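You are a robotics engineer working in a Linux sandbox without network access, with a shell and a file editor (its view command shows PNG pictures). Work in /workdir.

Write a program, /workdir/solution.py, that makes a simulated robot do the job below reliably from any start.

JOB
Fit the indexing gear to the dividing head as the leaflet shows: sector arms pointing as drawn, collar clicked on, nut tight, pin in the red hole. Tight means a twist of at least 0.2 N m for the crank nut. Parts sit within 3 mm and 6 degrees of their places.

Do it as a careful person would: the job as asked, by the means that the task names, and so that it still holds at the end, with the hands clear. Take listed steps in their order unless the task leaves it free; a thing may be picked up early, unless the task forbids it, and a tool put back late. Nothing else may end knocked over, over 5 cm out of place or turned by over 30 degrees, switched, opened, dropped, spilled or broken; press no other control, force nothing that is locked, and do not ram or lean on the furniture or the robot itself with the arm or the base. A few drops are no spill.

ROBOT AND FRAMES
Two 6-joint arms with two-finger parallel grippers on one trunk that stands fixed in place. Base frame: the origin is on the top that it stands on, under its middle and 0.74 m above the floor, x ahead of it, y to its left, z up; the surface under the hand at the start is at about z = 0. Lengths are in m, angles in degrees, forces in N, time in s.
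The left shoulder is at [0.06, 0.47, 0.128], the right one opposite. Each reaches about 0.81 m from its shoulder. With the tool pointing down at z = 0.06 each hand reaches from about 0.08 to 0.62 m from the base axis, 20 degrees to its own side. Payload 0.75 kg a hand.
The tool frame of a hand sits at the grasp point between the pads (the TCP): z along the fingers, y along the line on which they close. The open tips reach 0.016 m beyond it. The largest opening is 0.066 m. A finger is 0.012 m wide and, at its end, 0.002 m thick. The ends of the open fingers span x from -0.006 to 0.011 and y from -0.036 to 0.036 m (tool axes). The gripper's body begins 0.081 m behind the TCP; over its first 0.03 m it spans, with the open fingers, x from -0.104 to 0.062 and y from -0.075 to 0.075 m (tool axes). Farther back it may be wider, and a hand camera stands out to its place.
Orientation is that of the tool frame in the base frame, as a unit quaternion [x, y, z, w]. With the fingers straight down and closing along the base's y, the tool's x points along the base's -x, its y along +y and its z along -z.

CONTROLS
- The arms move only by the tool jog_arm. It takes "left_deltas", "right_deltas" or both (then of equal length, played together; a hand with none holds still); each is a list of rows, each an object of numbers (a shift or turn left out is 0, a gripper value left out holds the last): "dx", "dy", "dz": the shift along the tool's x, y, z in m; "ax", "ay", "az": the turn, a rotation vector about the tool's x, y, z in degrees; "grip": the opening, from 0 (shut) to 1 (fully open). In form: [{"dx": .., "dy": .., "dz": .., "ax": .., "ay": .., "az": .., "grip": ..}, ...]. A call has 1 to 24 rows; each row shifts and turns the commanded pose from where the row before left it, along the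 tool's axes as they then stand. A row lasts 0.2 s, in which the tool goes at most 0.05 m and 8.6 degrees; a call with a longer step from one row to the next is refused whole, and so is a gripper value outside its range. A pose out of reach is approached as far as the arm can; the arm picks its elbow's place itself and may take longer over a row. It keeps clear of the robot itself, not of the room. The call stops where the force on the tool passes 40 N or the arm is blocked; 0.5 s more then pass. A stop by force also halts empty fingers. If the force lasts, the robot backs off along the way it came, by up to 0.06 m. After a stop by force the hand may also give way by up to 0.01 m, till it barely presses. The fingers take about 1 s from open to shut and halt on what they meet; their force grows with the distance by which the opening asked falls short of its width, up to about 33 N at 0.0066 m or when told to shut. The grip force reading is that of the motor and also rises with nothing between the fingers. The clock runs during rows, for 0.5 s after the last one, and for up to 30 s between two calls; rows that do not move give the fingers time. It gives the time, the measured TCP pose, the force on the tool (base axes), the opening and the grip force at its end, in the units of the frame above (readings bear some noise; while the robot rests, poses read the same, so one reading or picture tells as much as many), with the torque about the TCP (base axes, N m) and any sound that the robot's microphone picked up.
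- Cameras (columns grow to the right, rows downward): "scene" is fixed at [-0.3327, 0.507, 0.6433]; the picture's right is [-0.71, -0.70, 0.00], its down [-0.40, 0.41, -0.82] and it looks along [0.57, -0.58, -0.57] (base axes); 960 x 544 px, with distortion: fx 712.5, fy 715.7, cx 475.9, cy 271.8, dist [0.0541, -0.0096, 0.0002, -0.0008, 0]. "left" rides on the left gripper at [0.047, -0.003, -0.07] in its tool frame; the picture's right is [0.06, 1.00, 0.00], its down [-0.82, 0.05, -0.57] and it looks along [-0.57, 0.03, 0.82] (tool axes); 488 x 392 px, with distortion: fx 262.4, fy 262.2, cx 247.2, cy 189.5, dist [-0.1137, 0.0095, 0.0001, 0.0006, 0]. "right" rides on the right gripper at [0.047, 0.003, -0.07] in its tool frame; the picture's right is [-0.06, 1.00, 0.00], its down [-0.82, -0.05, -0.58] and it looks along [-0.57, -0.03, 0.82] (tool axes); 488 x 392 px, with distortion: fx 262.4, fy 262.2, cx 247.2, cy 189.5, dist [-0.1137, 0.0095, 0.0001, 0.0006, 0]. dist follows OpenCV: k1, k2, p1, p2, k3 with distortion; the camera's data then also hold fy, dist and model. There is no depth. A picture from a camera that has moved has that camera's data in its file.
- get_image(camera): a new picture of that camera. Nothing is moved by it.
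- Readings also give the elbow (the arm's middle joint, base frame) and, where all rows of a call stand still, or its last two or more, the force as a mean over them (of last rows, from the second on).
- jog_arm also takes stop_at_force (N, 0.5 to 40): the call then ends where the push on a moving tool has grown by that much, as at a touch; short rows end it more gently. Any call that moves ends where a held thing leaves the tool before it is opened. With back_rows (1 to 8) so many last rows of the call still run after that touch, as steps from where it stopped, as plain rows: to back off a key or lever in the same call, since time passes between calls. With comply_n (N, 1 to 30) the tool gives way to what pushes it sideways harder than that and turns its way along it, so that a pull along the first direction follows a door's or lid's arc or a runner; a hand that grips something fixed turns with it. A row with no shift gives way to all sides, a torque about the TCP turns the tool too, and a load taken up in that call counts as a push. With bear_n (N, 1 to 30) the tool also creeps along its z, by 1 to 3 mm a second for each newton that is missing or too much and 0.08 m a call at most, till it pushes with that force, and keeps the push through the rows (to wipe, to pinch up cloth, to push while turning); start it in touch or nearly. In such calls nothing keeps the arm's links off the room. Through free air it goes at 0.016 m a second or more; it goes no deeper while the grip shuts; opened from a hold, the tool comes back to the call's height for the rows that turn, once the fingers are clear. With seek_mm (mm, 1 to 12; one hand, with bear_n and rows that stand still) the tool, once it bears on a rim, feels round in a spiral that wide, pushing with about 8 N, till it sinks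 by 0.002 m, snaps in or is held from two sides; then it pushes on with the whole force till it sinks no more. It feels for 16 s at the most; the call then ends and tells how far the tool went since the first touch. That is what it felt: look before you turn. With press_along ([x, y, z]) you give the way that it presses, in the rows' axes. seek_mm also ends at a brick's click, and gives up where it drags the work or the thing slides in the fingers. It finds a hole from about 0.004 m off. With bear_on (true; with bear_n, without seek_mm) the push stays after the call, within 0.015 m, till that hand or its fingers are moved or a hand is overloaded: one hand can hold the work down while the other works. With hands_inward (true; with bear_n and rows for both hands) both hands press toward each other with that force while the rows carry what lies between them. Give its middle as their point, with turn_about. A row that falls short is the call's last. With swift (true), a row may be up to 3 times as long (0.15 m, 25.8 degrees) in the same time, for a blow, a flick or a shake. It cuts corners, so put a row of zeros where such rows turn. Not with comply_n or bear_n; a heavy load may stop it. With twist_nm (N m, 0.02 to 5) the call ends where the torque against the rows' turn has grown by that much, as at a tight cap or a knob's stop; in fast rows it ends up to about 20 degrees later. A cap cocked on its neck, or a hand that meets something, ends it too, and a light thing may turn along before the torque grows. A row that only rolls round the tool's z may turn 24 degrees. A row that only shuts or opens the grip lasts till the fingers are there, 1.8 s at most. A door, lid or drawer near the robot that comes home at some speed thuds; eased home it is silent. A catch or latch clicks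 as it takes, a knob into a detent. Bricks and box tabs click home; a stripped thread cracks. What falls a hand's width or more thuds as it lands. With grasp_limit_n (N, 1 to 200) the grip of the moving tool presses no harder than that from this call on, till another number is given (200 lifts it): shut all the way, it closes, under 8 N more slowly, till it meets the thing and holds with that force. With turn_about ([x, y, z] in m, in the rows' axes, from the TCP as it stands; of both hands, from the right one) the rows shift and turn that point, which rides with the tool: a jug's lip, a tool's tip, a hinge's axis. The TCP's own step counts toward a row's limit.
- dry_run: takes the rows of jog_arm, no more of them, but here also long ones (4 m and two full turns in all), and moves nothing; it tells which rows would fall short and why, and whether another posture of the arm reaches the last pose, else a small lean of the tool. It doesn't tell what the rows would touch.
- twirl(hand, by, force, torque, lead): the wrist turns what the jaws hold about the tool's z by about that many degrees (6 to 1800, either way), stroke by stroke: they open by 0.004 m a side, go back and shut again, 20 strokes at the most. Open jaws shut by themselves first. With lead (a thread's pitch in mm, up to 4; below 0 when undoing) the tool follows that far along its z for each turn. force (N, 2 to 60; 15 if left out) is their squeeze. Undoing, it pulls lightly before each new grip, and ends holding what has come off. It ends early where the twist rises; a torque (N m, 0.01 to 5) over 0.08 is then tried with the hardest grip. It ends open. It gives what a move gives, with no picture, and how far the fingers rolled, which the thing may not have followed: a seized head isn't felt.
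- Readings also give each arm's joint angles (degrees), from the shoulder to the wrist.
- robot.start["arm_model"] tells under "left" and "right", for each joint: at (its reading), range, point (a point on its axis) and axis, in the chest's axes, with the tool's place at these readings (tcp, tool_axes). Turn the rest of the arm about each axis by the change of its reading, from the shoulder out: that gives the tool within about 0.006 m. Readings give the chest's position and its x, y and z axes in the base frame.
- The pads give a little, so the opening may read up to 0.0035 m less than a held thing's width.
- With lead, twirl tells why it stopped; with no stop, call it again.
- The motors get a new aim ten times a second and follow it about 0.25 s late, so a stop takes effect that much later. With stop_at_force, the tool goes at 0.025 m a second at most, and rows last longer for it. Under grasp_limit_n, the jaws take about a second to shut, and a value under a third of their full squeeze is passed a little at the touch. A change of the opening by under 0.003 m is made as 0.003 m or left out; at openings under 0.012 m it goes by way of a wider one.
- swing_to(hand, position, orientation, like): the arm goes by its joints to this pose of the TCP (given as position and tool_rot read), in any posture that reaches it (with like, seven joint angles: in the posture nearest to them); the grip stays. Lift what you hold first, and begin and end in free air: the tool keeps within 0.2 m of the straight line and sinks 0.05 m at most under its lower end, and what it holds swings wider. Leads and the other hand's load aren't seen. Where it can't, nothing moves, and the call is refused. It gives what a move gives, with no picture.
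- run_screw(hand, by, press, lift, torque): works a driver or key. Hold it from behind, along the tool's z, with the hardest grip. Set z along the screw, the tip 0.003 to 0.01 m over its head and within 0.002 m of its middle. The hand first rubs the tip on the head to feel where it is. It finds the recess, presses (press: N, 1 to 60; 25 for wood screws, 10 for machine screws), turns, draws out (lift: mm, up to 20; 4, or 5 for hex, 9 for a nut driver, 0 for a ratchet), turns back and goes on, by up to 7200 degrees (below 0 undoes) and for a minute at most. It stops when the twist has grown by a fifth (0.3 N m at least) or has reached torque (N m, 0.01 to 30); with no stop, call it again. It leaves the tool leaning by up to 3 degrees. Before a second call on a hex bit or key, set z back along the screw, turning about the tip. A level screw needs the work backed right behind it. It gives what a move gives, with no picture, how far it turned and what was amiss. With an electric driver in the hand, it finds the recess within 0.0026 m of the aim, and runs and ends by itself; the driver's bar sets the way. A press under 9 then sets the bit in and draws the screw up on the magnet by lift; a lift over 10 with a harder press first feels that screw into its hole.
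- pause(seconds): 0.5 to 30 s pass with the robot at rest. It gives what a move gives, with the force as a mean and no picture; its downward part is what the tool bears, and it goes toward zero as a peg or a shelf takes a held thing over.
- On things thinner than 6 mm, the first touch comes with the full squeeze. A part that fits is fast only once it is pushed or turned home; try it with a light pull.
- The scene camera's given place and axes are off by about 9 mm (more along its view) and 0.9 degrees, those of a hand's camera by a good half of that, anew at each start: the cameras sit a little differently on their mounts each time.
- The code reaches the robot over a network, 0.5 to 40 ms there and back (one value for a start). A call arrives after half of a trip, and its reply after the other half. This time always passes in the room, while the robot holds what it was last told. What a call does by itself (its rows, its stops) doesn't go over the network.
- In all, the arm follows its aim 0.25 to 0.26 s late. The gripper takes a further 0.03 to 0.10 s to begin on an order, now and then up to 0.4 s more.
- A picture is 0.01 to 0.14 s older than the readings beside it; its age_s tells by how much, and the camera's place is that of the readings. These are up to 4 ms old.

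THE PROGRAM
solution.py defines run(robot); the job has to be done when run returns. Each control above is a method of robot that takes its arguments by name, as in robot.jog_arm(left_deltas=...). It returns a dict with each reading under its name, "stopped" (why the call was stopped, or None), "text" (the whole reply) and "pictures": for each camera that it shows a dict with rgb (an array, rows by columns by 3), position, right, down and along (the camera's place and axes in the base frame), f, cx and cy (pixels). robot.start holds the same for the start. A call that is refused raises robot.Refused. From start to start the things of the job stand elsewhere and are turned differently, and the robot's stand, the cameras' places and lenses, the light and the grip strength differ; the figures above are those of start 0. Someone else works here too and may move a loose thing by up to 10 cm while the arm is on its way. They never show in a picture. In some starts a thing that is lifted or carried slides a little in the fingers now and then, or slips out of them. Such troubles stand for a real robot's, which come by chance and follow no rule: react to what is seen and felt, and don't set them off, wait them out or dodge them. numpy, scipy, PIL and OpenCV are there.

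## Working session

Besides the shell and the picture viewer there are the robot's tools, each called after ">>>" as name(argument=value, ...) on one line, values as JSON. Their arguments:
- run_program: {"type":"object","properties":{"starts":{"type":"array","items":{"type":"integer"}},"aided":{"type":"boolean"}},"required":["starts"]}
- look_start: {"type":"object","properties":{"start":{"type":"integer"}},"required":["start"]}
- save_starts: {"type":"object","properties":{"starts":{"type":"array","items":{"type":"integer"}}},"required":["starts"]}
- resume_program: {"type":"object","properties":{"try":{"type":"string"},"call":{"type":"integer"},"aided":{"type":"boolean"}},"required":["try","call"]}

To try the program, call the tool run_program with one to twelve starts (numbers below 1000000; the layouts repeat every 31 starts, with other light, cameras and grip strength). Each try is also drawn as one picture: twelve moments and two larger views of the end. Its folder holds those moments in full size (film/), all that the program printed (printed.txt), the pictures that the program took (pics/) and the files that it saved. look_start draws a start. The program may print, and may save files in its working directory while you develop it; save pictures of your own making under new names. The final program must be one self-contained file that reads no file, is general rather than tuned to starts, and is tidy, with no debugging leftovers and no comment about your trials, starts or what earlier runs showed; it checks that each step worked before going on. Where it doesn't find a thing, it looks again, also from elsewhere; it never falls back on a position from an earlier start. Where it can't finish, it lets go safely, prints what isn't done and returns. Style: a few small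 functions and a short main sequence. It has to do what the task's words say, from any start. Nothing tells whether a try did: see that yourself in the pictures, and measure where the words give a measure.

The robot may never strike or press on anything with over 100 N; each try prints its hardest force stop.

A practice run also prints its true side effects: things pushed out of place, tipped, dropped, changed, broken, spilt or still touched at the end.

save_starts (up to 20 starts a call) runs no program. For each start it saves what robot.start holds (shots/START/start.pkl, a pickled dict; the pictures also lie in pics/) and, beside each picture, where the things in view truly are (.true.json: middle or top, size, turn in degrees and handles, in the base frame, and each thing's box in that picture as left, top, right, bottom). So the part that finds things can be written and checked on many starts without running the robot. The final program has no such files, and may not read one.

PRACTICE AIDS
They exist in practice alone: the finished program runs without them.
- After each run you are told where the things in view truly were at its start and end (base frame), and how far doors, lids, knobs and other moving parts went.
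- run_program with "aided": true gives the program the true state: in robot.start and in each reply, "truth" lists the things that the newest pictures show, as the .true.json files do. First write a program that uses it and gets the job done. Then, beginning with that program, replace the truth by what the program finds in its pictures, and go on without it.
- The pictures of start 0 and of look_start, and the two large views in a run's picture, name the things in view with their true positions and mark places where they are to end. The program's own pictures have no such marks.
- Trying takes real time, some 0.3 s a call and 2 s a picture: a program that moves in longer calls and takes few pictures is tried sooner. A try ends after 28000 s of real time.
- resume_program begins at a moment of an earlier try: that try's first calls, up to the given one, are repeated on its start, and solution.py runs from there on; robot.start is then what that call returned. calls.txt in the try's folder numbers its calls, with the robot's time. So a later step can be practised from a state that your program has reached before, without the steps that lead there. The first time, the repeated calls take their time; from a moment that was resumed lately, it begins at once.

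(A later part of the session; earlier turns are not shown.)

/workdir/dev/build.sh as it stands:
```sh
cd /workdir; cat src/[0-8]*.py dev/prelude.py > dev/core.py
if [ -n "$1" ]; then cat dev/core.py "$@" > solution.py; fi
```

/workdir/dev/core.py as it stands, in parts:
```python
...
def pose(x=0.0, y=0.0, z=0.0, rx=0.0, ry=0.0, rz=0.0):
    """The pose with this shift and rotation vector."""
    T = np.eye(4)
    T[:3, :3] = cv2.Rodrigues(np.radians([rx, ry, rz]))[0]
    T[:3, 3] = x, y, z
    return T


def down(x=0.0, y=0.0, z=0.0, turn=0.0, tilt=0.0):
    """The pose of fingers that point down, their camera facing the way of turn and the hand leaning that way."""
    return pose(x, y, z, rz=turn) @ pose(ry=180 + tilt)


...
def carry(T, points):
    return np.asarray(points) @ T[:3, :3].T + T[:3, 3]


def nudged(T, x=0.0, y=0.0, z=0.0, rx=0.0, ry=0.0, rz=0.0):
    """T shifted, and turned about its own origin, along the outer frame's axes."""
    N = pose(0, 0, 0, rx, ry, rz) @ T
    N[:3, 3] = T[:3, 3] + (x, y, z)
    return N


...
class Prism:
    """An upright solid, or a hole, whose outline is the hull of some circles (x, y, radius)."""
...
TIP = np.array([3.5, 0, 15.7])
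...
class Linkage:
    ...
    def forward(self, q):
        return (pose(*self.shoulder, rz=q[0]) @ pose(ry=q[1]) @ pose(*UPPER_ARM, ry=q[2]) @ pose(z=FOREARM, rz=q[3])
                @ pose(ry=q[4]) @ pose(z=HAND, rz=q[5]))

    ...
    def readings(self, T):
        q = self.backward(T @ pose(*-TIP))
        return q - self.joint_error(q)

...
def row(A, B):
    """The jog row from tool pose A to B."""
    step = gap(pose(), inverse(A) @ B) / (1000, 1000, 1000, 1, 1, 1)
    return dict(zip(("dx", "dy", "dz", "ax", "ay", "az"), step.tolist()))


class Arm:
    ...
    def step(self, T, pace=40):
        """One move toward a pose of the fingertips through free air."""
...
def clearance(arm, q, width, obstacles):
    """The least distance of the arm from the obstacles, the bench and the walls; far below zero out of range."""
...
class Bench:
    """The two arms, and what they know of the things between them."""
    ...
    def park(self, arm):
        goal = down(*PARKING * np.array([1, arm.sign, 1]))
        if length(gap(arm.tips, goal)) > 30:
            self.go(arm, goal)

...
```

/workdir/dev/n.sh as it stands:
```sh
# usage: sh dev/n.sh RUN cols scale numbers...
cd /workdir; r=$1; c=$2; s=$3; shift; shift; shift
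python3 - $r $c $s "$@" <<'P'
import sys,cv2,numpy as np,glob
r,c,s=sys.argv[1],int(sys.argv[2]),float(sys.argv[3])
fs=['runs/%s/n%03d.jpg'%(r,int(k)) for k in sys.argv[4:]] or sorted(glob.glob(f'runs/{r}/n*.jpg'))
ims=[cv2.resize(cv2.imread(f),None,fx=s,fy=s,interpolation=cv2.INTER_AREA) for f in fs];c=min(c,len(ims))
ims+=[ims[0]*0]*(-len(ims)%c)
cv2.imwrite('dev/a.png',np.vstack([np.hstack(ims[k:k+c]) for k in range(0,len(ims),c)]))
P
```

>>> resume_program(try="026_start0", call=432, aided=true)

```text
start 0: the program crashed; ended at 1136 s after 312 calls; force stops 1, the hardest at 51 N; side effects: none; picture: runs/027_start0/film.png
truly, at the start (base frame, m): index plate middle [0.275, 0.201, 0.027], turned -17.0 degrees; gold sector arm middle [0.323, -0.137, 0.022], turned -106.0 degrees; black sector arm middle [0.301, -0.214, 0.022], turned -106.0 degrees; index crank middle [0.345, 0.005, 0.004], turned 87.0 degrees; index pin middle [0.107, -0.005, 0.008], turned -148.0 degrees; spring collar middle [0.175, 0.25, 0.004], turned 20.0 degrees; crank nut middle [0.08, 0.123, 0.007], turned -113.0 degrees; arm rest middle [0.313, -0.172, 0.008], turned -106.0 degrees; disc rest middle [0.275, 0.201, 0.012], turned -52.0 degrees; leaflet middle [0.522, 0.043, 0.133], turned -88.0 degrees; pin block middle [0.11, -0.3, 0.015], turned -90.0 degrees
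truly, at the end (base frame, m): index plate middle [0.19, 0.01, 0.059], turned -89.0 degrees; gold sector arm middle [0.18, 0.001, 0.067], turned -139.0 degrees; black sector arm middle [0.181, 0.02, 0.071], turned 130.0 degrees; index crank middle [0.189, -0.008, 0.081], turned -93.0 degrees; index pin middle [0.188, -0.031, 0.087], turned -48.0 degrees; spring collar middle [0.19, 0.01, 0.074], turned -10.0 degrees; crank nut middle [0.19, 0.01, 0.094], turned 122.0 degrees; disc rest middle [0.275, 0.201, 0.012], turned -52.0 degrees; arm rest middle [0.313, -0.172, 0.008], turned -106.0 degrees; leaflet middle [0.522, 0.043, 0.133], turned -88.0 degrees; pin block middle [0.11, -0.3, 0.015], turned -90.0 degrees
d one
  stop [-88.  33.  78.   7.  76. -45.] [-88.  31.  78.   6.  76. -44.]
the left arm was stopped on its way
  head [ 0.  -0.  -0.1  0.   0.  -0. ] 0.74
  inspect 15 [0.3, -0.2, 5.3, -0.5, -1.5, 0.2] 0.16 [([0.108, 0.004, 0.008], -132.0, 90, [-0.003, 0.019])]
take index pin right [ 84.4  40.   70.3   2.8  79.9 -64.8] 10 10.4
  close 16 [ 0.2  0.  -0.   0.1  0.1  1.7] 0.71
  close 17 [-0.  -0.2 -0.   0.   0.   0.5] 0.65
  close 18 [ 0.  -0.2 -0.   0.  -0.   0.2] 0.68
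  held [ 1.4  0.1  0.  -0.   0.1 -0.4] 0.26 14.4
  grasp [ 1.   0.   0.8  0.4 -0.  -0.3]
not held
  lay down [170.0, -150.0, 7.5, 0.0, 90.0, 0.0]
take index pin right [  57.1   19.   112.    24.5   68.  -131.9] 28 28.8
  close 20 [ 2.3  2.7 -0.  -0.  -0.   3.9] 0.32
take index pin right [  59.2   22.2  106.6   19.8   73.4 -139.4] 28 25.5
  close 21 [-0.3 -0.4  0.  -0.1 -0.1  1.2] 0.74
  close 22 [-0.1 -0.2  0.  -0.  -0.1 -0.2] 0.77
  close 23 [ 0.2  0.1  0.  -0.  -0.2 -0. ] 0.83
  held [-0.1 -0.1  0.2  0.1  0.3  0.3] 0.75 14.3
  grasp [ 0.8  0.2 -0.3 -0.4  0.3  0.2]
MARK pin_held 655
  over [ 54.2  46.3  62.6  48.6 109.9  58.8] -4
  held [ 0.2 -0.1  0.7 -0.   0.5  0.5] 0.73 14.3
  head [ 0.8 -0.3  0.  -0.2 -0.  -0.3] 0.71
  sight 25
  held [-0.   0.1  0.1 -0.3  0.1  0.2] 0.7 14.3
  peek 26 [0.5, -0.5, 32.6, -0.1, -0.5, -90.3] [([0.19, -0.031, 0.117], -62.0, 1, [0.091, 0.144])]
   [666 jog_arm] heard: pop
  held [-0.  -0.3 -0.1  0.8 -0.3  0.6] 0.75 14.3
  peek 27 [-0.1, 0.1, 19.0, -0.6, -0.2, -90.1] [([0.19, -0.029, 0.104], -62.0, 2, [0.077, 0.131])]
  head [-1.1 -1.  -0.1 -0.6 -0.1  0.3] 0.75
  inspect 28 [0.3, 0.6, 16.2, -4.5, 1.0, -0.1] 0.48 [([0.186, -0.033, 0.099], -48.0, 13, [0.071, 0.127])]
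the index pin was not found
  head [ 0.1 -0.4  0.  -0.2 -0.1 -0. ] 0.79
  inspect 29 [2.5, -2.0, 8.9, -1.6, 2.2, -14.6] 0.87 [([0.188, -0.031, 0.087], -48.0, 4, [0.06, 0.115])]
Traceback (most recent call last):
  File "solution.py", line 1142, in run
    if k>=more.get('done',0): fit_part(b,p);mark(b,str(k+1),done=k+1)
                              ~~~~~~~~^^^^^
  File "solution.py", line 1078, in fit_part
    settle(bench, bench.busy, part, off)
    ~~~~~~^^^^^^^^^^^^^^^^^^^^^^^^^^^^^^
  File "solution.py", line 982, in settle_sector
    raise NotImplementedError
NotImplementedError
```

```bash
cd /workdir && head -42 runs/027_start0/printed.txt | cut -c1-200; sh dev/n.sh 027_start0 5 0.62 0 2 3 18 19 23 25 26 27 29
```

```text
take index pin left [-87.9  34.5  80.2   6.7  71.7 -46.1] 10 6.8
   [435 jog_arm] left hand out of reach, approached as far as the arm can: row 7 (row 7: the arm would meet the robot's body; short by 0.013 m and 7.0 degrees)
  close 0 [-0.6  0.5 -0.  -0.  -0.   0.2] 0.0
   [440 jog_arm] left hand out of reach, approached as far as the arm can: row 1 (row 1: the arm would meet the robot's body; short by 0.013 m and 3.0 degrees)
   [441 jog_arm] left hand out of reach, approached as far as the arm can: row 1 (row 1: the arm would meet the robot's body; short by 0.037 m and 8.0 degrees)
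   [443 jog_arm] left hand out of reach, approached as far as the arm can: row 1 (row 1: the arm would meet the robot's body; short by 0.008 m and 8.0 degrees)
take index pin left [-88.   34.3  80.3   6.8  71.7 -45.8] 10 6.6
  close 1 [ 0.  -0.8  0.   0.  -0.  -1.3] 0.85
  close 2 [ 0.2  0.5 -0.   0.  -0.  -2.7] 0.71
  close 3 [-0.1 -0.1 -0.  -0.  -0.  -0.5] 0.64
  held [ 0.2  3.7  0.4  0.1  0.5 -4.8] 0.19 0.0
  grasp [-42.1 -11.2   2.    3.5  -0.8   0.9]
not held
  head [ 0.  -0.1  0.1  0.3  0.  -2.2] 0.66
  inspect 5 [-0.1, -0.1, 12.2, 0.1, 1.9, 0.0] 0.29 [([0.107, -0.005, 0.008], -148.0, 90, [0.0, 0.015])]
   [484 jog_arm] left hand out of reach, approached as far as the arm can: row 11 (row 11: the arm would meet the robot's body; short by 0.003 m and 4.0 degrees)
   [485 jog_arm] left hand out of reach, approached as far as the arm can: row 1 (row 1: the arm would meet the robot's body; short by 0.019 m and 8.0 degrees)
take index pin left [-88.   34.3  80.4   7.   71.5 -44.5] 10 5.9
  close 6 [ 0.2 -0.  -0.   0.   0.   2.5] 0.89
   [500 jog_arm] left hand out of reach, approached as far as the arm can: row 10 (row 10: joint 5 at its end (1 is at the shoulder); short by 0.003 m and 1.0 degrees)
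  close 7 [ 0.2 -0.6  0.   0.  -0.  -0.7] 0.88
   [502 jog_arm] left hand out of reach, approached as far as the arm can: row 5 (row 5: joint 5 at its end (1 is at the shoulder); short by 0.004 m and 1.0 degrees)
  close 8 [0. 0. 0. 0. 0. 0.] 0.0
   [507 jog_arm] left hand out of reach, approached as far as the arm can: row 5 (row 5: the arm would meet the robot's body; short by 0.016 m and 4.0 degrees)
   [508 jog_arm] left hand out of reach, approached as far as the arm can: row 1 (row 1: the arm would meet the robot's body; short by 0.012 m and 6.0 degrees)
   [510 jog_arm] left hand out of reach, approached as far as the arm can: row 1 (row 1: the arm would meet the robot's body; short by 0.003 m and 3.0 degrees)
   [511 jog_arm] left hand out of reach, approached as far as the arm can: row 1 (row 1: the arm would meet the robot's body; short by 0.005 m and 7.0 degrees)
   [513 jog_arm] left hand out of reach, approached as far as the arm can: row 3 (row 3: the arm would meet the robot's body; short by 0.0 m and 7.0 degrees)
   [514 jog_arm] left hand out of reach, approached as far as the arm can: row 1 (row 1: the arm would meet the robot's body; short by 0.0 m and 7.0 degrees)
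   [515 jog_arm] left hand out of reach, approached as far as the arm can: row 1 (row 1: the arm would meet the robot's body; short by 0.001 m and 6.0 degrees)
   [517 jog_arm] left hand out of reach, approached as far as the arm can: row 1 (row 1: the arm would meet the robot's body; short by 0.021 m and 7.0 degrees)
   [518 jog_arm] left hand out of reach, approached as far as the arm can: row 1 (row 1: the arm would meet the robot's body; short by 0.015 m and 7.0 degrees)
take index pin left [-88.1  34.3  80.6   7.3  71.1 -42.6] 10 3.8
  close 9 [ 0.7  0.2 -0.  -0.  -0.  -1. ] 0.57
   [526 jog_arm] left hand out of reach, approached as far as the arm can: row 8 (row 8: joint 5 at its end (1 is at the shoulder); short by 0.004 m and 1.0 degrees)
  close 10 [0. 0. 0. 0. 0. 0.] 0.0
   [529 jog_arm] left hand out of reach, approached as far as the arm can: row 1 (row 1: joint 5 at its end (1 is at the shoulder); short by 0.027 m and 7.0 degrees)
   [530 jog_arm] left hand out of reach, approached as far as the arm can: row 1 (row 1: joint 5 at its end (1 is at the shoulder); short by 0.018 m and 6.0 degrees)
   [533 jog_arm] left hand out of reach, approached as far as the arm can: row 8 (row 8: joint 5 at its end (1 is at the shoulder); short by 0.008 m and 3.0 degrees)
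   [535 jog_arm] left hand out of reach, approached as far as the arm can: row 1 (row 1: joint 5 at its end (1 is at the shoulder); short by 0.008 m and 6.0 degrees)
   [537 jog_arm] left hand out of reach, approached as far as the arm can: row 6 (row 6: the arm is stretched; short by 0.01 m and 4.0 degrees)
   [539 jog_arm] left hand out of reach, approached as far as the arm can: row 1 (row 1: the arm is stretched; short by 0.01 m and 3.0 degrees)
```

View /workdir/dev/a.png

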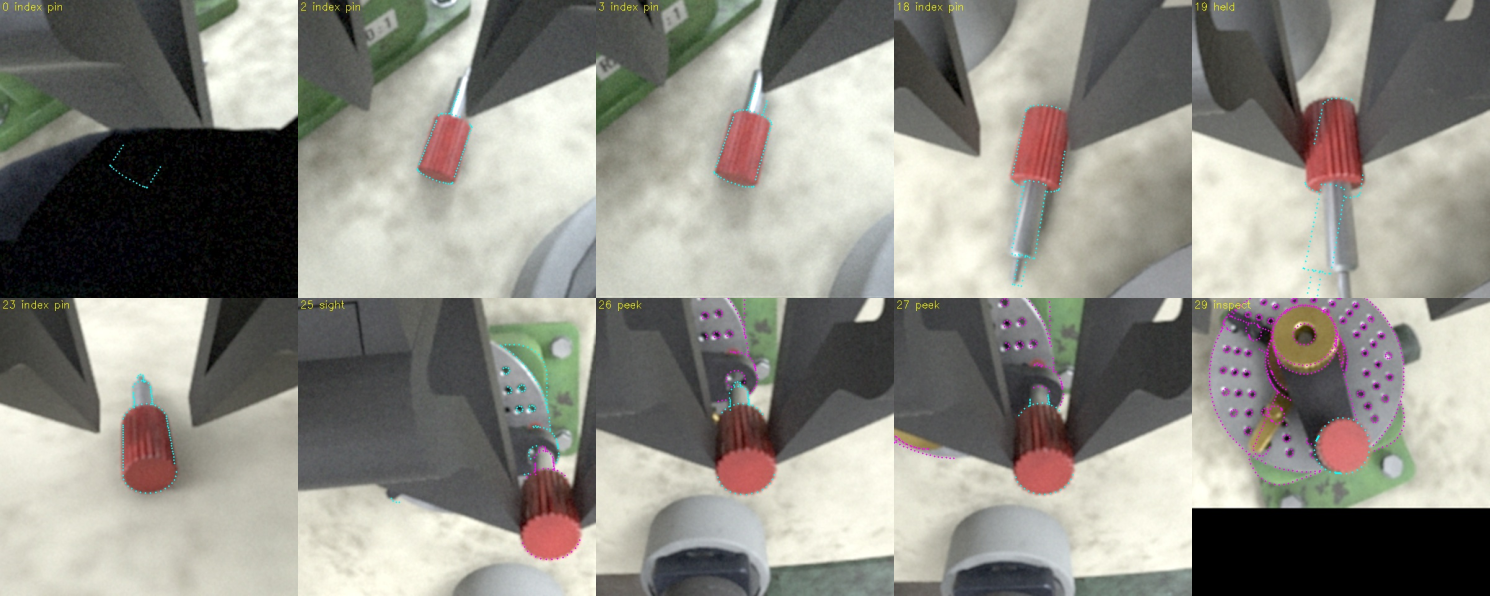

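```bash
cd /workdir
cat > dev/m2.py <<'E'
def run(robot):
    b=Bench(robot);a=b.arms[0];b.park(b.arms[1]);a.step(down(200,200,120,-60));rng=np.random.default_rng(0);out=[]
    while len(out)<700:
        r,az=rng.uniform(60,190),rng.uniform(-10,110);T=pose(*carry(pose(rz=az),(r,0,rng.uniform(3,150))),*rng.normal(0,12,2))@down(turn=rng.uniform(0,360))
        q=a.linkage.readings(T);c=clearance(a,q,30,[([Prism(1,0,150)],pose())])
        if not 10<c<85 or abs(q[5])>150 or clearance(a,q,30,[])<c+.1: continue
        V=nudged(T,*carry(pose(rz=min(az,60)),(110,0,0)));P=[a.linkage.forward(a.aim),V@pose(*-TIP),T@pose(*-TIP)]
        t=robot.dry_run(left_deltas=[row(P[0],P[1]),row(P[1],P[2])])['text'];out.append((T,t))
    pickle.dump(out,open('dry.pkl','wb'))
    print(out[0][1],[o[1] for o in out if 'body' in o[1]][0])
E
sh dev/build.sh dev/m2.py
```

```text
(no output)
```

>>> run_program(starts=[0], aided=true)

```text
start 0: the program ran to its end; ended at 14 s after 702 calls; force stops 0; side effects: none; picture: runs/028_start0/film.png
truly, at the start (base frame, m): index plate middle [0.275, 0.201, 0.027], turned -17.0 degrees; gold sector arm middle [0.323, -0.137, 0.022], turned -106.0 degrees; black sector arm middle [0.301, -0.214, 0.022], turned -106.0 degrees; index crank middle [0.345, 0.005, 0.004], turned 87.0 degrees; index pin middle [0.107, -0.005, 0.008], turned -148.0 degrees; spring collar middle [0.175, 0.25, 0.004], turned 20.0 degrees; crank nut middle [0.08, 0.123, 0.007], turned -113.0 degrees; arm rest middle [0.313, -0.172, 0.008], turned -106.0 degrees; disc rest middle [0.275, 0.201, 0.012], turned -52.0 degrees; leaflet middle [0.522, 0.043, 0.133], turned -88.0 degrees; pin block middle [0.11, -0.3, 0.015], turned -90.0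 degrees
truly, at the end (base frame, m): index plate middle [0.275, 0.201, 0.027], turned -17.0 degrees; gold sector arm middle [0.323, -0.137, 0.022], turned -106.0 degrees; black sector arm middle [0.301, -0.214, 0.022], turned -106.0 degrees; index crank middle [0.345, 0.005, 0.004], turned 87.0 degrees; index pin middle [0.107, -0.005, 0.008], turned -148.0 degrees; spring collar middle [0.175, 0.25, 0.004], turned 20.0 degrees; crank nut middle [0.08, 0.123, 0.007], turned -113.0 degrees; disc rest middle [0.275, 0.201, 0.012], turned -52.0 degrees; pin block middle [0.11, -0.3, 0.015], turned -90.0 degrees; arm rest middle [0.313, -0.172, 0.008], turned -106.0 degrees; leaflet middle [0.522, 0.043, 0.133], turned -88.0 degrees
every row is in reach left hand would fall short: row 2 (row 2: the arm would meet the robot's body; short by 0.028 m and 0.0 degrees; no clear posture reaches the last pose from here)
```

```bash
cd /workdir && ls src dev && wc -l src/*
```

```text
dev:
a.png
b.png
build.sh
c.png
core.py
cov.py
crop.py
d.png
dims.py
ed.py
errm.py
errm2.py
f2.py
f3.py
fing.py
fric.py
geo.py
hand.py
headT.pkl
kin.py
lay.py
leaf.py
leaf2.py
lib0.py
list_truth.py
m0.png
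m1.png
m1.py
m2.png
m2.py
m_probe.py
m_survey.py
mock.py
mont.py
n.sh
nn.py
o1
o2
post.py
prelude.py
res.sh
sfm.py
t.py
t2.py
tr.py
v.py
wall.py

src:
10_base.py
20_shape.py
25_parts.py
30_view.py
35_find.py
40_model.py
50_arm.py
55_room.py
60_bench.py
70_take.py
75_fit.py
   71 src/10_base.py
   62 src/20_shape.py
   47 src/25_parts.py
   87 src/30_view.py
  101 src/35_find.py
  171 src/40_model.py
  103 src/50_arm.py
   34 src/55_room.py
   90 src/60_bench.py
  126 src/70_take.py
  198 src/75_fit.py
 1090 total
```

```bash
cd /workdir && cat src/10_base.py src/20_shape.py src/25_parts.py
```

```text
"""Fits the indexing gear to the dividing head.

The arms first calibrate themselves on the bench's texture. Each part is then found by its outline, taken,
measured in the fingers and threaded onto the spindle, and its seat is checked in a picture.
Lengths are in mm and angles in degrees; poses are 4 x 4 matrices.
"""
from itertools import combinations, product

import cv2
import numpy as np
from scipy.optimize import least_squares
from scipy.spatial.transform import Rotation

DEBUG = True


class Trouble(Exception):
    """A step did not work."""


# ---------------------------------------------------------------- poses

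def pose(x=0.0, y=0.0, z=0.0, rx=0.0, ry=0.0, rz=0.0):
    """The pose with this shift and rotation vector."""
    T = np.eye(4)
    T[:3, :3] = cv2.Rodrigues(np.radians([rx, ry, rz]))[0]
    T[:3, 3] = x, y, z
    return T


def down(x=0.0, y=0.0, z=0.0, turn=0.0, tilt=0.0):
    """The pose of fingers that point down, their camera facing the way of turn and the hand leaning that way."""
    return pose(x, y, z, rz=turn) @ pose(ry=180 + tilt)


def inverse(T):
    return np.linalg.inv(T)


def carry(T, points):
    return np.asarray(points) @ T[:3, :3].T + T[:3, 3]


def nudged(T, x=0.0, y=0.0, z=0.0, rx=0.0, ry=0.0, rz=0.0):
    """T shifted, and turned about its own origin, along the outer frame's axes."""
    N = pose(0, 0, 0, rx, ry, rz) @ T
    N[:3, 3] = T[:3, 3] + (x, y, z)
    return N


def gap(A, B):
    """The nudge that takes A to B."""
    return np.r_[B[:3, 3] - A[:3, 3], Rotation.from_matrix(B[:3, :3] @ A[:3, :3].T).as_rotvec(degrees=True)]


def heading(T):
    return np.degrees(np.arctan2(T[1, 0], T[0, 0]))


def lean(T):
    return np.degrees(np.arccos(np.clip(T[2, 2], -1, 1)))


def wrap(angle):
    return (angle + 180) % 360 - 180


def length(v):
    return np.linalg.norm(v, axis=-1)


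# ---------------------------------------------------------------- shapes

class Prism:
    """An upright solid, or a hole, whose outline is the hull of some circles (x, y, radius)."""

    def __init__(self, circles, foot, top, hole=False, rim_only=False):
        self.foot, self.top, self.hole, self.rim_only = foot, top, hole, rim_only
        self.circles = circles = np.array([(0, 0, circles)] if np.isscalar(circles) else circles, float)
        turn = np.radians(np.arange(0.5, 361))
        out = np.c_[np.cos(turn), np.sin(turn)]
        support = out @ circles[:, :2].T + circles[:, 2]
        outermost = circles[support.argmax(1)]
        hull = outermost[:, :2] + outermost[:, 2:] * out
        along = np.r_[0, np.cumsum(length(np.diff(hull, axis=0)))]
        stops = np.linspace(0, along[-1], int(np.clip(along[-1] / 1.5, 8, 150)), endpoint=False)
        self.points = np.c_[np.interp(stops, along, hull[:, 0]), np.interp(stops, along, hull[:, 1])]
        self.normals = out[np.searchsorted(along, stops)] * (-1 if hole else 1)
        self.faces, self.support = out[:-1:15], support.max(1)[:-1:15]

    def moved(self, T):
        circles = np.c_[carry(T, self.circles * (1, 1, 0))[:, :2], self.circles[:, 2]]
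        return Prism(circles, self.foot + T[2, 3], self.top + T[2, 3], self.hole, self.rim_only)

    def outside(self, points):
        """Roughly how far points lie outside; below zero inside."""
        sideways = (points[..., :2] @ self.faces.T - self.support).max(-1)
        return np.maximum(sideways, np.maximum(self.foot - points[..., 2], points[..., 2] - self.top))

    def edges(self, eye):
        """Points on the contour as seen from eye, and the contour's direction at each."""
        facing = (((eye[:2] - self.points) * self.normals).sum(1) > 0) & (not self.rim_only)
        ways = np.c_[-self.normals[:, 1], self.normals[:, 0], np.zeros(len(facing))]
        rows = []
        for z, shown in ((self.top, facing != (eye[2] > self.top)), (self.foot, facing != (eye[2] < self.foot))):
            rows.append(np.c_[self.points, np.full(len(facing), z), ways][shown])
        for x, y in self.points[(facing != np.roll(facing, 1)) & (not self.hole)]:
            rows += [[(x, y, z, 0, 0, 1)] for z in np.arange(self.foot + 1.5, self.top - 1.4, 1.2)]
        return np.vstack(rows)


def hidden(shape, points, eye, margin=-0.3):
    """Which points, given in the shape's frame, the shape hides from eye."""
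    way = (eye - points) / length(eye - points)[:, None]
    steps = points[:, None] + way[:, None] * np.r_[1:12, 12:90:2.5][:, None]
    blocked = np.zeros(steps.shape[:2], bool)
    for prism in shape:
        if not prism.hole:
            blocked |= prism.outside(steps) < margin
        elif not prism.rim_only:
            blocked &= prism.outside(steps) > -margin
    return blocked.any(1)


def contour(shape, eye):
    rows = np.vstack([prism.edges(eye) for prism in shape])
    return rows[~hidden(shape, rows[:, :3], eye)]


def box(x0, x1, y0, y1, r):
    return [(x, y, r) for x in (x0 + r, x1 - r) for y in (y0 + r, y1 - r)]


def hole_circle(count, radius, size):
    turn = np.arange(count) * 2 * np.pi / count
    return [Prism([(radius * np.cos(a), radius * np.sin(a), size)], 0, 4.8, True, True) for a in turn]


class Part:
    """A shape, the poses in which it may rest, the height of its face, and points on it of a known hue."""

    def __init__(self, name, shape, rests, face, hue, spots, is_round=False):
        self.name, self.shape, self.rests, self.face = name, shape, rests, face
        self.hue, self.spots, self.is_round = hue, np.array(spots, float), is_round


def ring_spots(radius, z):
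    return [carry(pose(rz=a), (radius, 0, z)) for a in range(0, 360, 30)]


# All frames have z along the spindle; x points to the red hole, or along the arm or the crank.
SECTOR = [Prism(18.9, 0, 3.5), Prism([(18, 0, 5), (42.6, 0, 2.8)], 0, 3.5), Prism([(27.7, 0, 3.1)], 3.5, 10.3),
          Prism(12.15, 0, 3.5, True)]
HEAD = Part("dividing head",
            [Prism(box(-46, 46, -38, 38, 14.5), 0, 49.6, rim_only=True), Prism(30, 50, 56.5), Prism(11.8, 56.5, 68.5),
             Prism(10, 70, 77.5), Prism(box(-5.7, 5.7, -4.1, 4.1, 2.5), 78, 85.5), Prism(4, 85.5, 94),
             Prism([(-22.5, 0, 2.3)], 56.5, 60.5)],
            [pose()], 56.5, "green", ring_spots(35, 50))
HEAD_BULK = [Prism(box(-67, 67, -40, 40, 6), 0, 14), Prism(box(-19, 19, 0, 47, 2), 0, 48),
             Prism(box(-12, 12, 0, 68, 2), 15, 42)]
LEAFLET = [Prism(box(0, 328, -210, 210, 1), -120, 0)]
PLATE = Part("index plate",
             [Prism(46.7, 0, 4.8), Prism(12.1, 0, 4.8, True)] + hole_circle(1, -22.5, 2.3) + hole_circle(24, 40, 1.45)
             + hole_circle(21, 34.5, 1.45) + hole_circle(18, 29, 1.45),
             [pose(z=24), pose()], 4.8, "grey", ring_spots(17, 4.8))
GOLD = Part("gold sector arm", SECTOR, [pose(z=16), pose()], 3.5, "gold", ring_spots(15.5, 3.5))
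BLACK = Part("black sector arm", SECTOR, [pose(z=16), pose()], 3.5, "grey", ring_spots(15.5, 3.5))
COLLAR = Part("spring collar", [Prism(16.8, 0, 7.9), Prism(10.3, 0, 7.9, True)],
              [pose()], 8, "brown", ring_spots(13.6, 8), True)
CRANK = Part("index crank",
             [Prism([(0, 0, 12.7), (40, 0, 8.7)], 0, 7.8), Prism(box(-5.8, 5.8, -4.4, 4.4, 2), 0, 7.8, True, True),
              Prism([(40, 0, 3.8)], 0, 7.8, True, True)],
             [pose()], 8, "grey", [(x, y, 8) for x in (12, 20, 28) for y in (-5, 5)])
NUT = Part("crank nut", [Prism(12.6, 3.3, 13.6), Prism(12.2, 4, 14, rim_only=True), Prism(4.3, 0, 14, True, True)],
           [pose()], 14, "gold", ring_spots(8.5, 14), True)
PIN = Part("index pin", [Prism(7.5, -12, 12), Prism(3.4, -33, -12), Prism(1.4, -41, -33)],
           [pose(z=7.5, ry=90)], 0, "red", [(0, 0, z) for z in range(-6, 7, 3)], True)
PARTS = PLATE, GOLD, BLACK, COLLAR, CRANK, NUT, PIN
```

```bash
cd /workdir && cat src/50_arm.py src/55_room.py
```

```text
# ---------------------------------------------------------------- moving an arm

def camera_pose(picture):
    T = pose(*1000 * np.array(picture["position"]))
    T[:3, :3] = Rotation.from_matrix(np.c_[picture["right"], picture["down"], picture["along"]]).as_matrix()
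    return T


def row(A, B):
    """The jog row from tool pose A to B."""
    step = gap(pose(), inverse(A) @ B) / (1000, 1000, 1000, 1, 1, 1)
    return dict(zip(("dx", "dy", "dz", "ax", "ay", "az"), step.tolist()))


class Arm:
    """One arm. Friction gives each joint some play about a sag, so its aim has to lead where it is to go."""

    def __init__(self, robot, side):
        self.robot, self.side, self.sign = robot, side, 1 if side == "left" else -1
        self.given_mount = inverse(self.tool(robot.start)) @ camera_pose(robot.start["pictures"][side])
        self.linkage = Linkage(SHOULDER * (1, self.sign, 1), pose(*-TIP) @ self.given_mount)
        self.take_in(robot.start)
        self.aim, self.sag = self.q, np.zeros(6)
        self.part, self.held, self.last_touch = None, None, self.tips

    def tool(self, reply):
        turn = Rotation.from_quat(reply[self.side + "_tool_rot"]).as_rotvec(degrees=True)
        return pose(*1000 * np.array(reply[self.side + "_position"]), *turn)

    def take_in(self, reply):
        self.q = self.linkage.backward(self.tool(reply))
        self.width = 1000 * reply[self.side + "_gripper_width"]
        self.text = reply["text"]

    @property
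    def tips(self):
        return self.linkage.tips(self.q)

    def jog(self, rows, **options):
        for first in range(0, len(rows), 24):
            reply = self.robot.jog_arm(**{self.side + "_deltas": rows[first:first + 24]}, **options)
            self.take_in(reply)
            self.last_touch = self.tips if self.part else self.last_touch
            if reply["stopped"]:
                if DEBUG: print('  stop', np.round(self.q), np.round(self.aim))
                self.aim, self.sag = self.q, np.zeros(6)
                return False
        return True

    def aim_at(self, aim, pace=40, swing=8, **options):
        """Leads the aim along a straight line; tells whether it got there without a stop."""
        way, self.aim = self.linkage.line(self.aim, aim, pace, swing), aim
        return self.jog([row(A, B) for A, B in zip(way, way[1:])] + [{"dz": 0}], **options)

    def step(self, T, pace=40):
        """One move toward a pose of the fingertips through free air."""
        before, goal = self.q, self.linkage.readings(T)
        way, play = np.clip((goal - before) / (0.08, 0.25, 0.35, 0.3, 0.3, 0.3), -1, 1), self.linkage.play(goal)
        lead = np.abs(way) * self.sag + way * play + (1 - np.abs(way)) * (self.aim - before)
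        if not self.aim_at(goal + lead, pace):
            raise Trouble(f"the {self.side} arm was stopped on its way")
        lag, moved = self.aim - self.q, self.q - before
        self.sag += np.clip(np.abs(moved) - 0.2, 0, 0.7) * (lag - np.sign(moved) * play - self.sag)
        self.sag += 0.7 * (np.clip(self.sag, lag - play, lag + play) - self.sag)

    def settle(self, T, within=0.5, tries=8):
        for _ in range(tries):
            if length(gap(self.tips, T) * (1, 1, 0.5, 0.3, 0.3, 0.3)) < within:
                break
            self.step(T, 15)
            if DEBUG > 1: print("    settle", np.round(gap(self.tips, T), 2))

    def descend(self, T, heights=(8, 4, 0)):
        """Comes down in stages, so that the joints' play stays taken up on one side."""
        for height in heights:
            self.step(nudged(T, z=height), 3)
            if DEBUG > 1: print("    descend", height, gap(self.tips, T))

    def push(self, A, B, **options):
        """Moves the aim on as from pose A to B, wherever the fingers are held up."""
        return self.aim_at(self.aim + self.linkage.readings(B) - self.linkage.readings(A), 3, 3, **options)

    def press(self, force, rows=10, **options):
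        """Bears straight down with a force."""
        self.jog([{"dz": 0}] * rows, bear_n=force, press_along=(-self.tips[2, :3]).tolist(), **options)
        self.aim = self.q

    def roll(self, to, swing=8, **options):
        """Turns the wrist alone; tells whether it got there without a stop."""
        return self.aim_at(np.r_[self.aim[:5], to], swing=swing, **options)

    def rise(self, height):
        self.step(nudged(self.tips, z=height), 10)

    def grip(self, width, force=200):
        self.jog([{"grip": float(width) / OPEN}, {"dz": 0}], grasp_limit_n=force)

    def look(self):
        picture = self.robot.get_image(camera=self.side)["pictures"][self.side]
        self.q = self.linkage.backward(camera_pose(picture) @ inverse(self.given_mount))
        return HandView(picture, self.linkage, self.q, self.width)


# ---------------------------------------------------------------- keeping clear

JOINT_RANGE = np.array([(-150, -60, 25, -160, 16, -168), (150, 62, 170, 160, 121, 168)])
ROBOT_BODY = [([Prism(52, 0, 62), Prism(34, 62, 114)], pose()), ([Prism(22, 0, 500)], pose(z=100, ry=-35)),
              *(([Prism(105, 0, 12), Prism(62, 0, 150)], pose(60, y)) for y in (-470, 470))]
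ELBOW_ROOM = 590
FINGER_BALLS = np.array([(0, 1.5, -4, 4), (-1, 3.5, -13, 7), (-2, 6, -27, 12), (-4, 11, -48, 19), (-4, 13, -78, 23)])
HAND_BALLS = np.array([*product((-27, -11, 5, 21), np.linspace(-69, 69, 9), (-103, -119), [7]),
                       (45, 0, -94, 17), (-52, 0, -140, 22), (-90, 0, -131, 31), (-3, 0, -155, 36)])


def balls(arm, q, width):
    """Balls (x, y, z, radius) that cover the fingers, what they hold, the hand and the forearm."""
    hand = np.vstack([HAND_BALLS, *((FINGER_BALLS + (0, width / 2, 0, 0)) * (1, side, 1, 1) for side in (-1, 1))])
    for prism in (prism for prism in arm.part.shape if not prism.hole) if arm.part else ():
        rim = carry(arm.held, [(x, y, prism.foot + 2) for x, y in prism.points[::8]])
        hand = np.vstack([hand, np.c_[rim, np.full(len(rim), 2)]])
    hand[:, :3] = carry(arm.linkage.tips(q), hand[:, :3])
    forearm = np.linspace(carry(arm.linkage.forward(q), (0, 0, -HAND)), arm.linkage.elbow(q), 6)
    return np.vstack([hand, np.c_[forearm, [48, 42, 38, 32, 32, 22]]])


def clearance(arm, q, width, obstacles):
    """The least distance of the arm from the obstacles, the bench and the walls; far below zero out of range."""
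    if (q < JOINT_RANGE[0]).any() or (q > JOINT_RANGE[1]).any():
        return -1000
    centres, radii = np.split(balls(arm, q, width), [3], axis=1)
    distance = np.minimum(ELBOW_ROOM - np.abs(centres[:, 1]), centres[:, 2] + 100 * (radii[:, 0] < 15))
    for shape, T in obstacles:
        local = carry(inverse(T), centres)
        distance = np.min([distance] + [prism.outside(local) for prism in shape if not prism.hole], 0)
    return (distance - radii[:, 0]).min()
```

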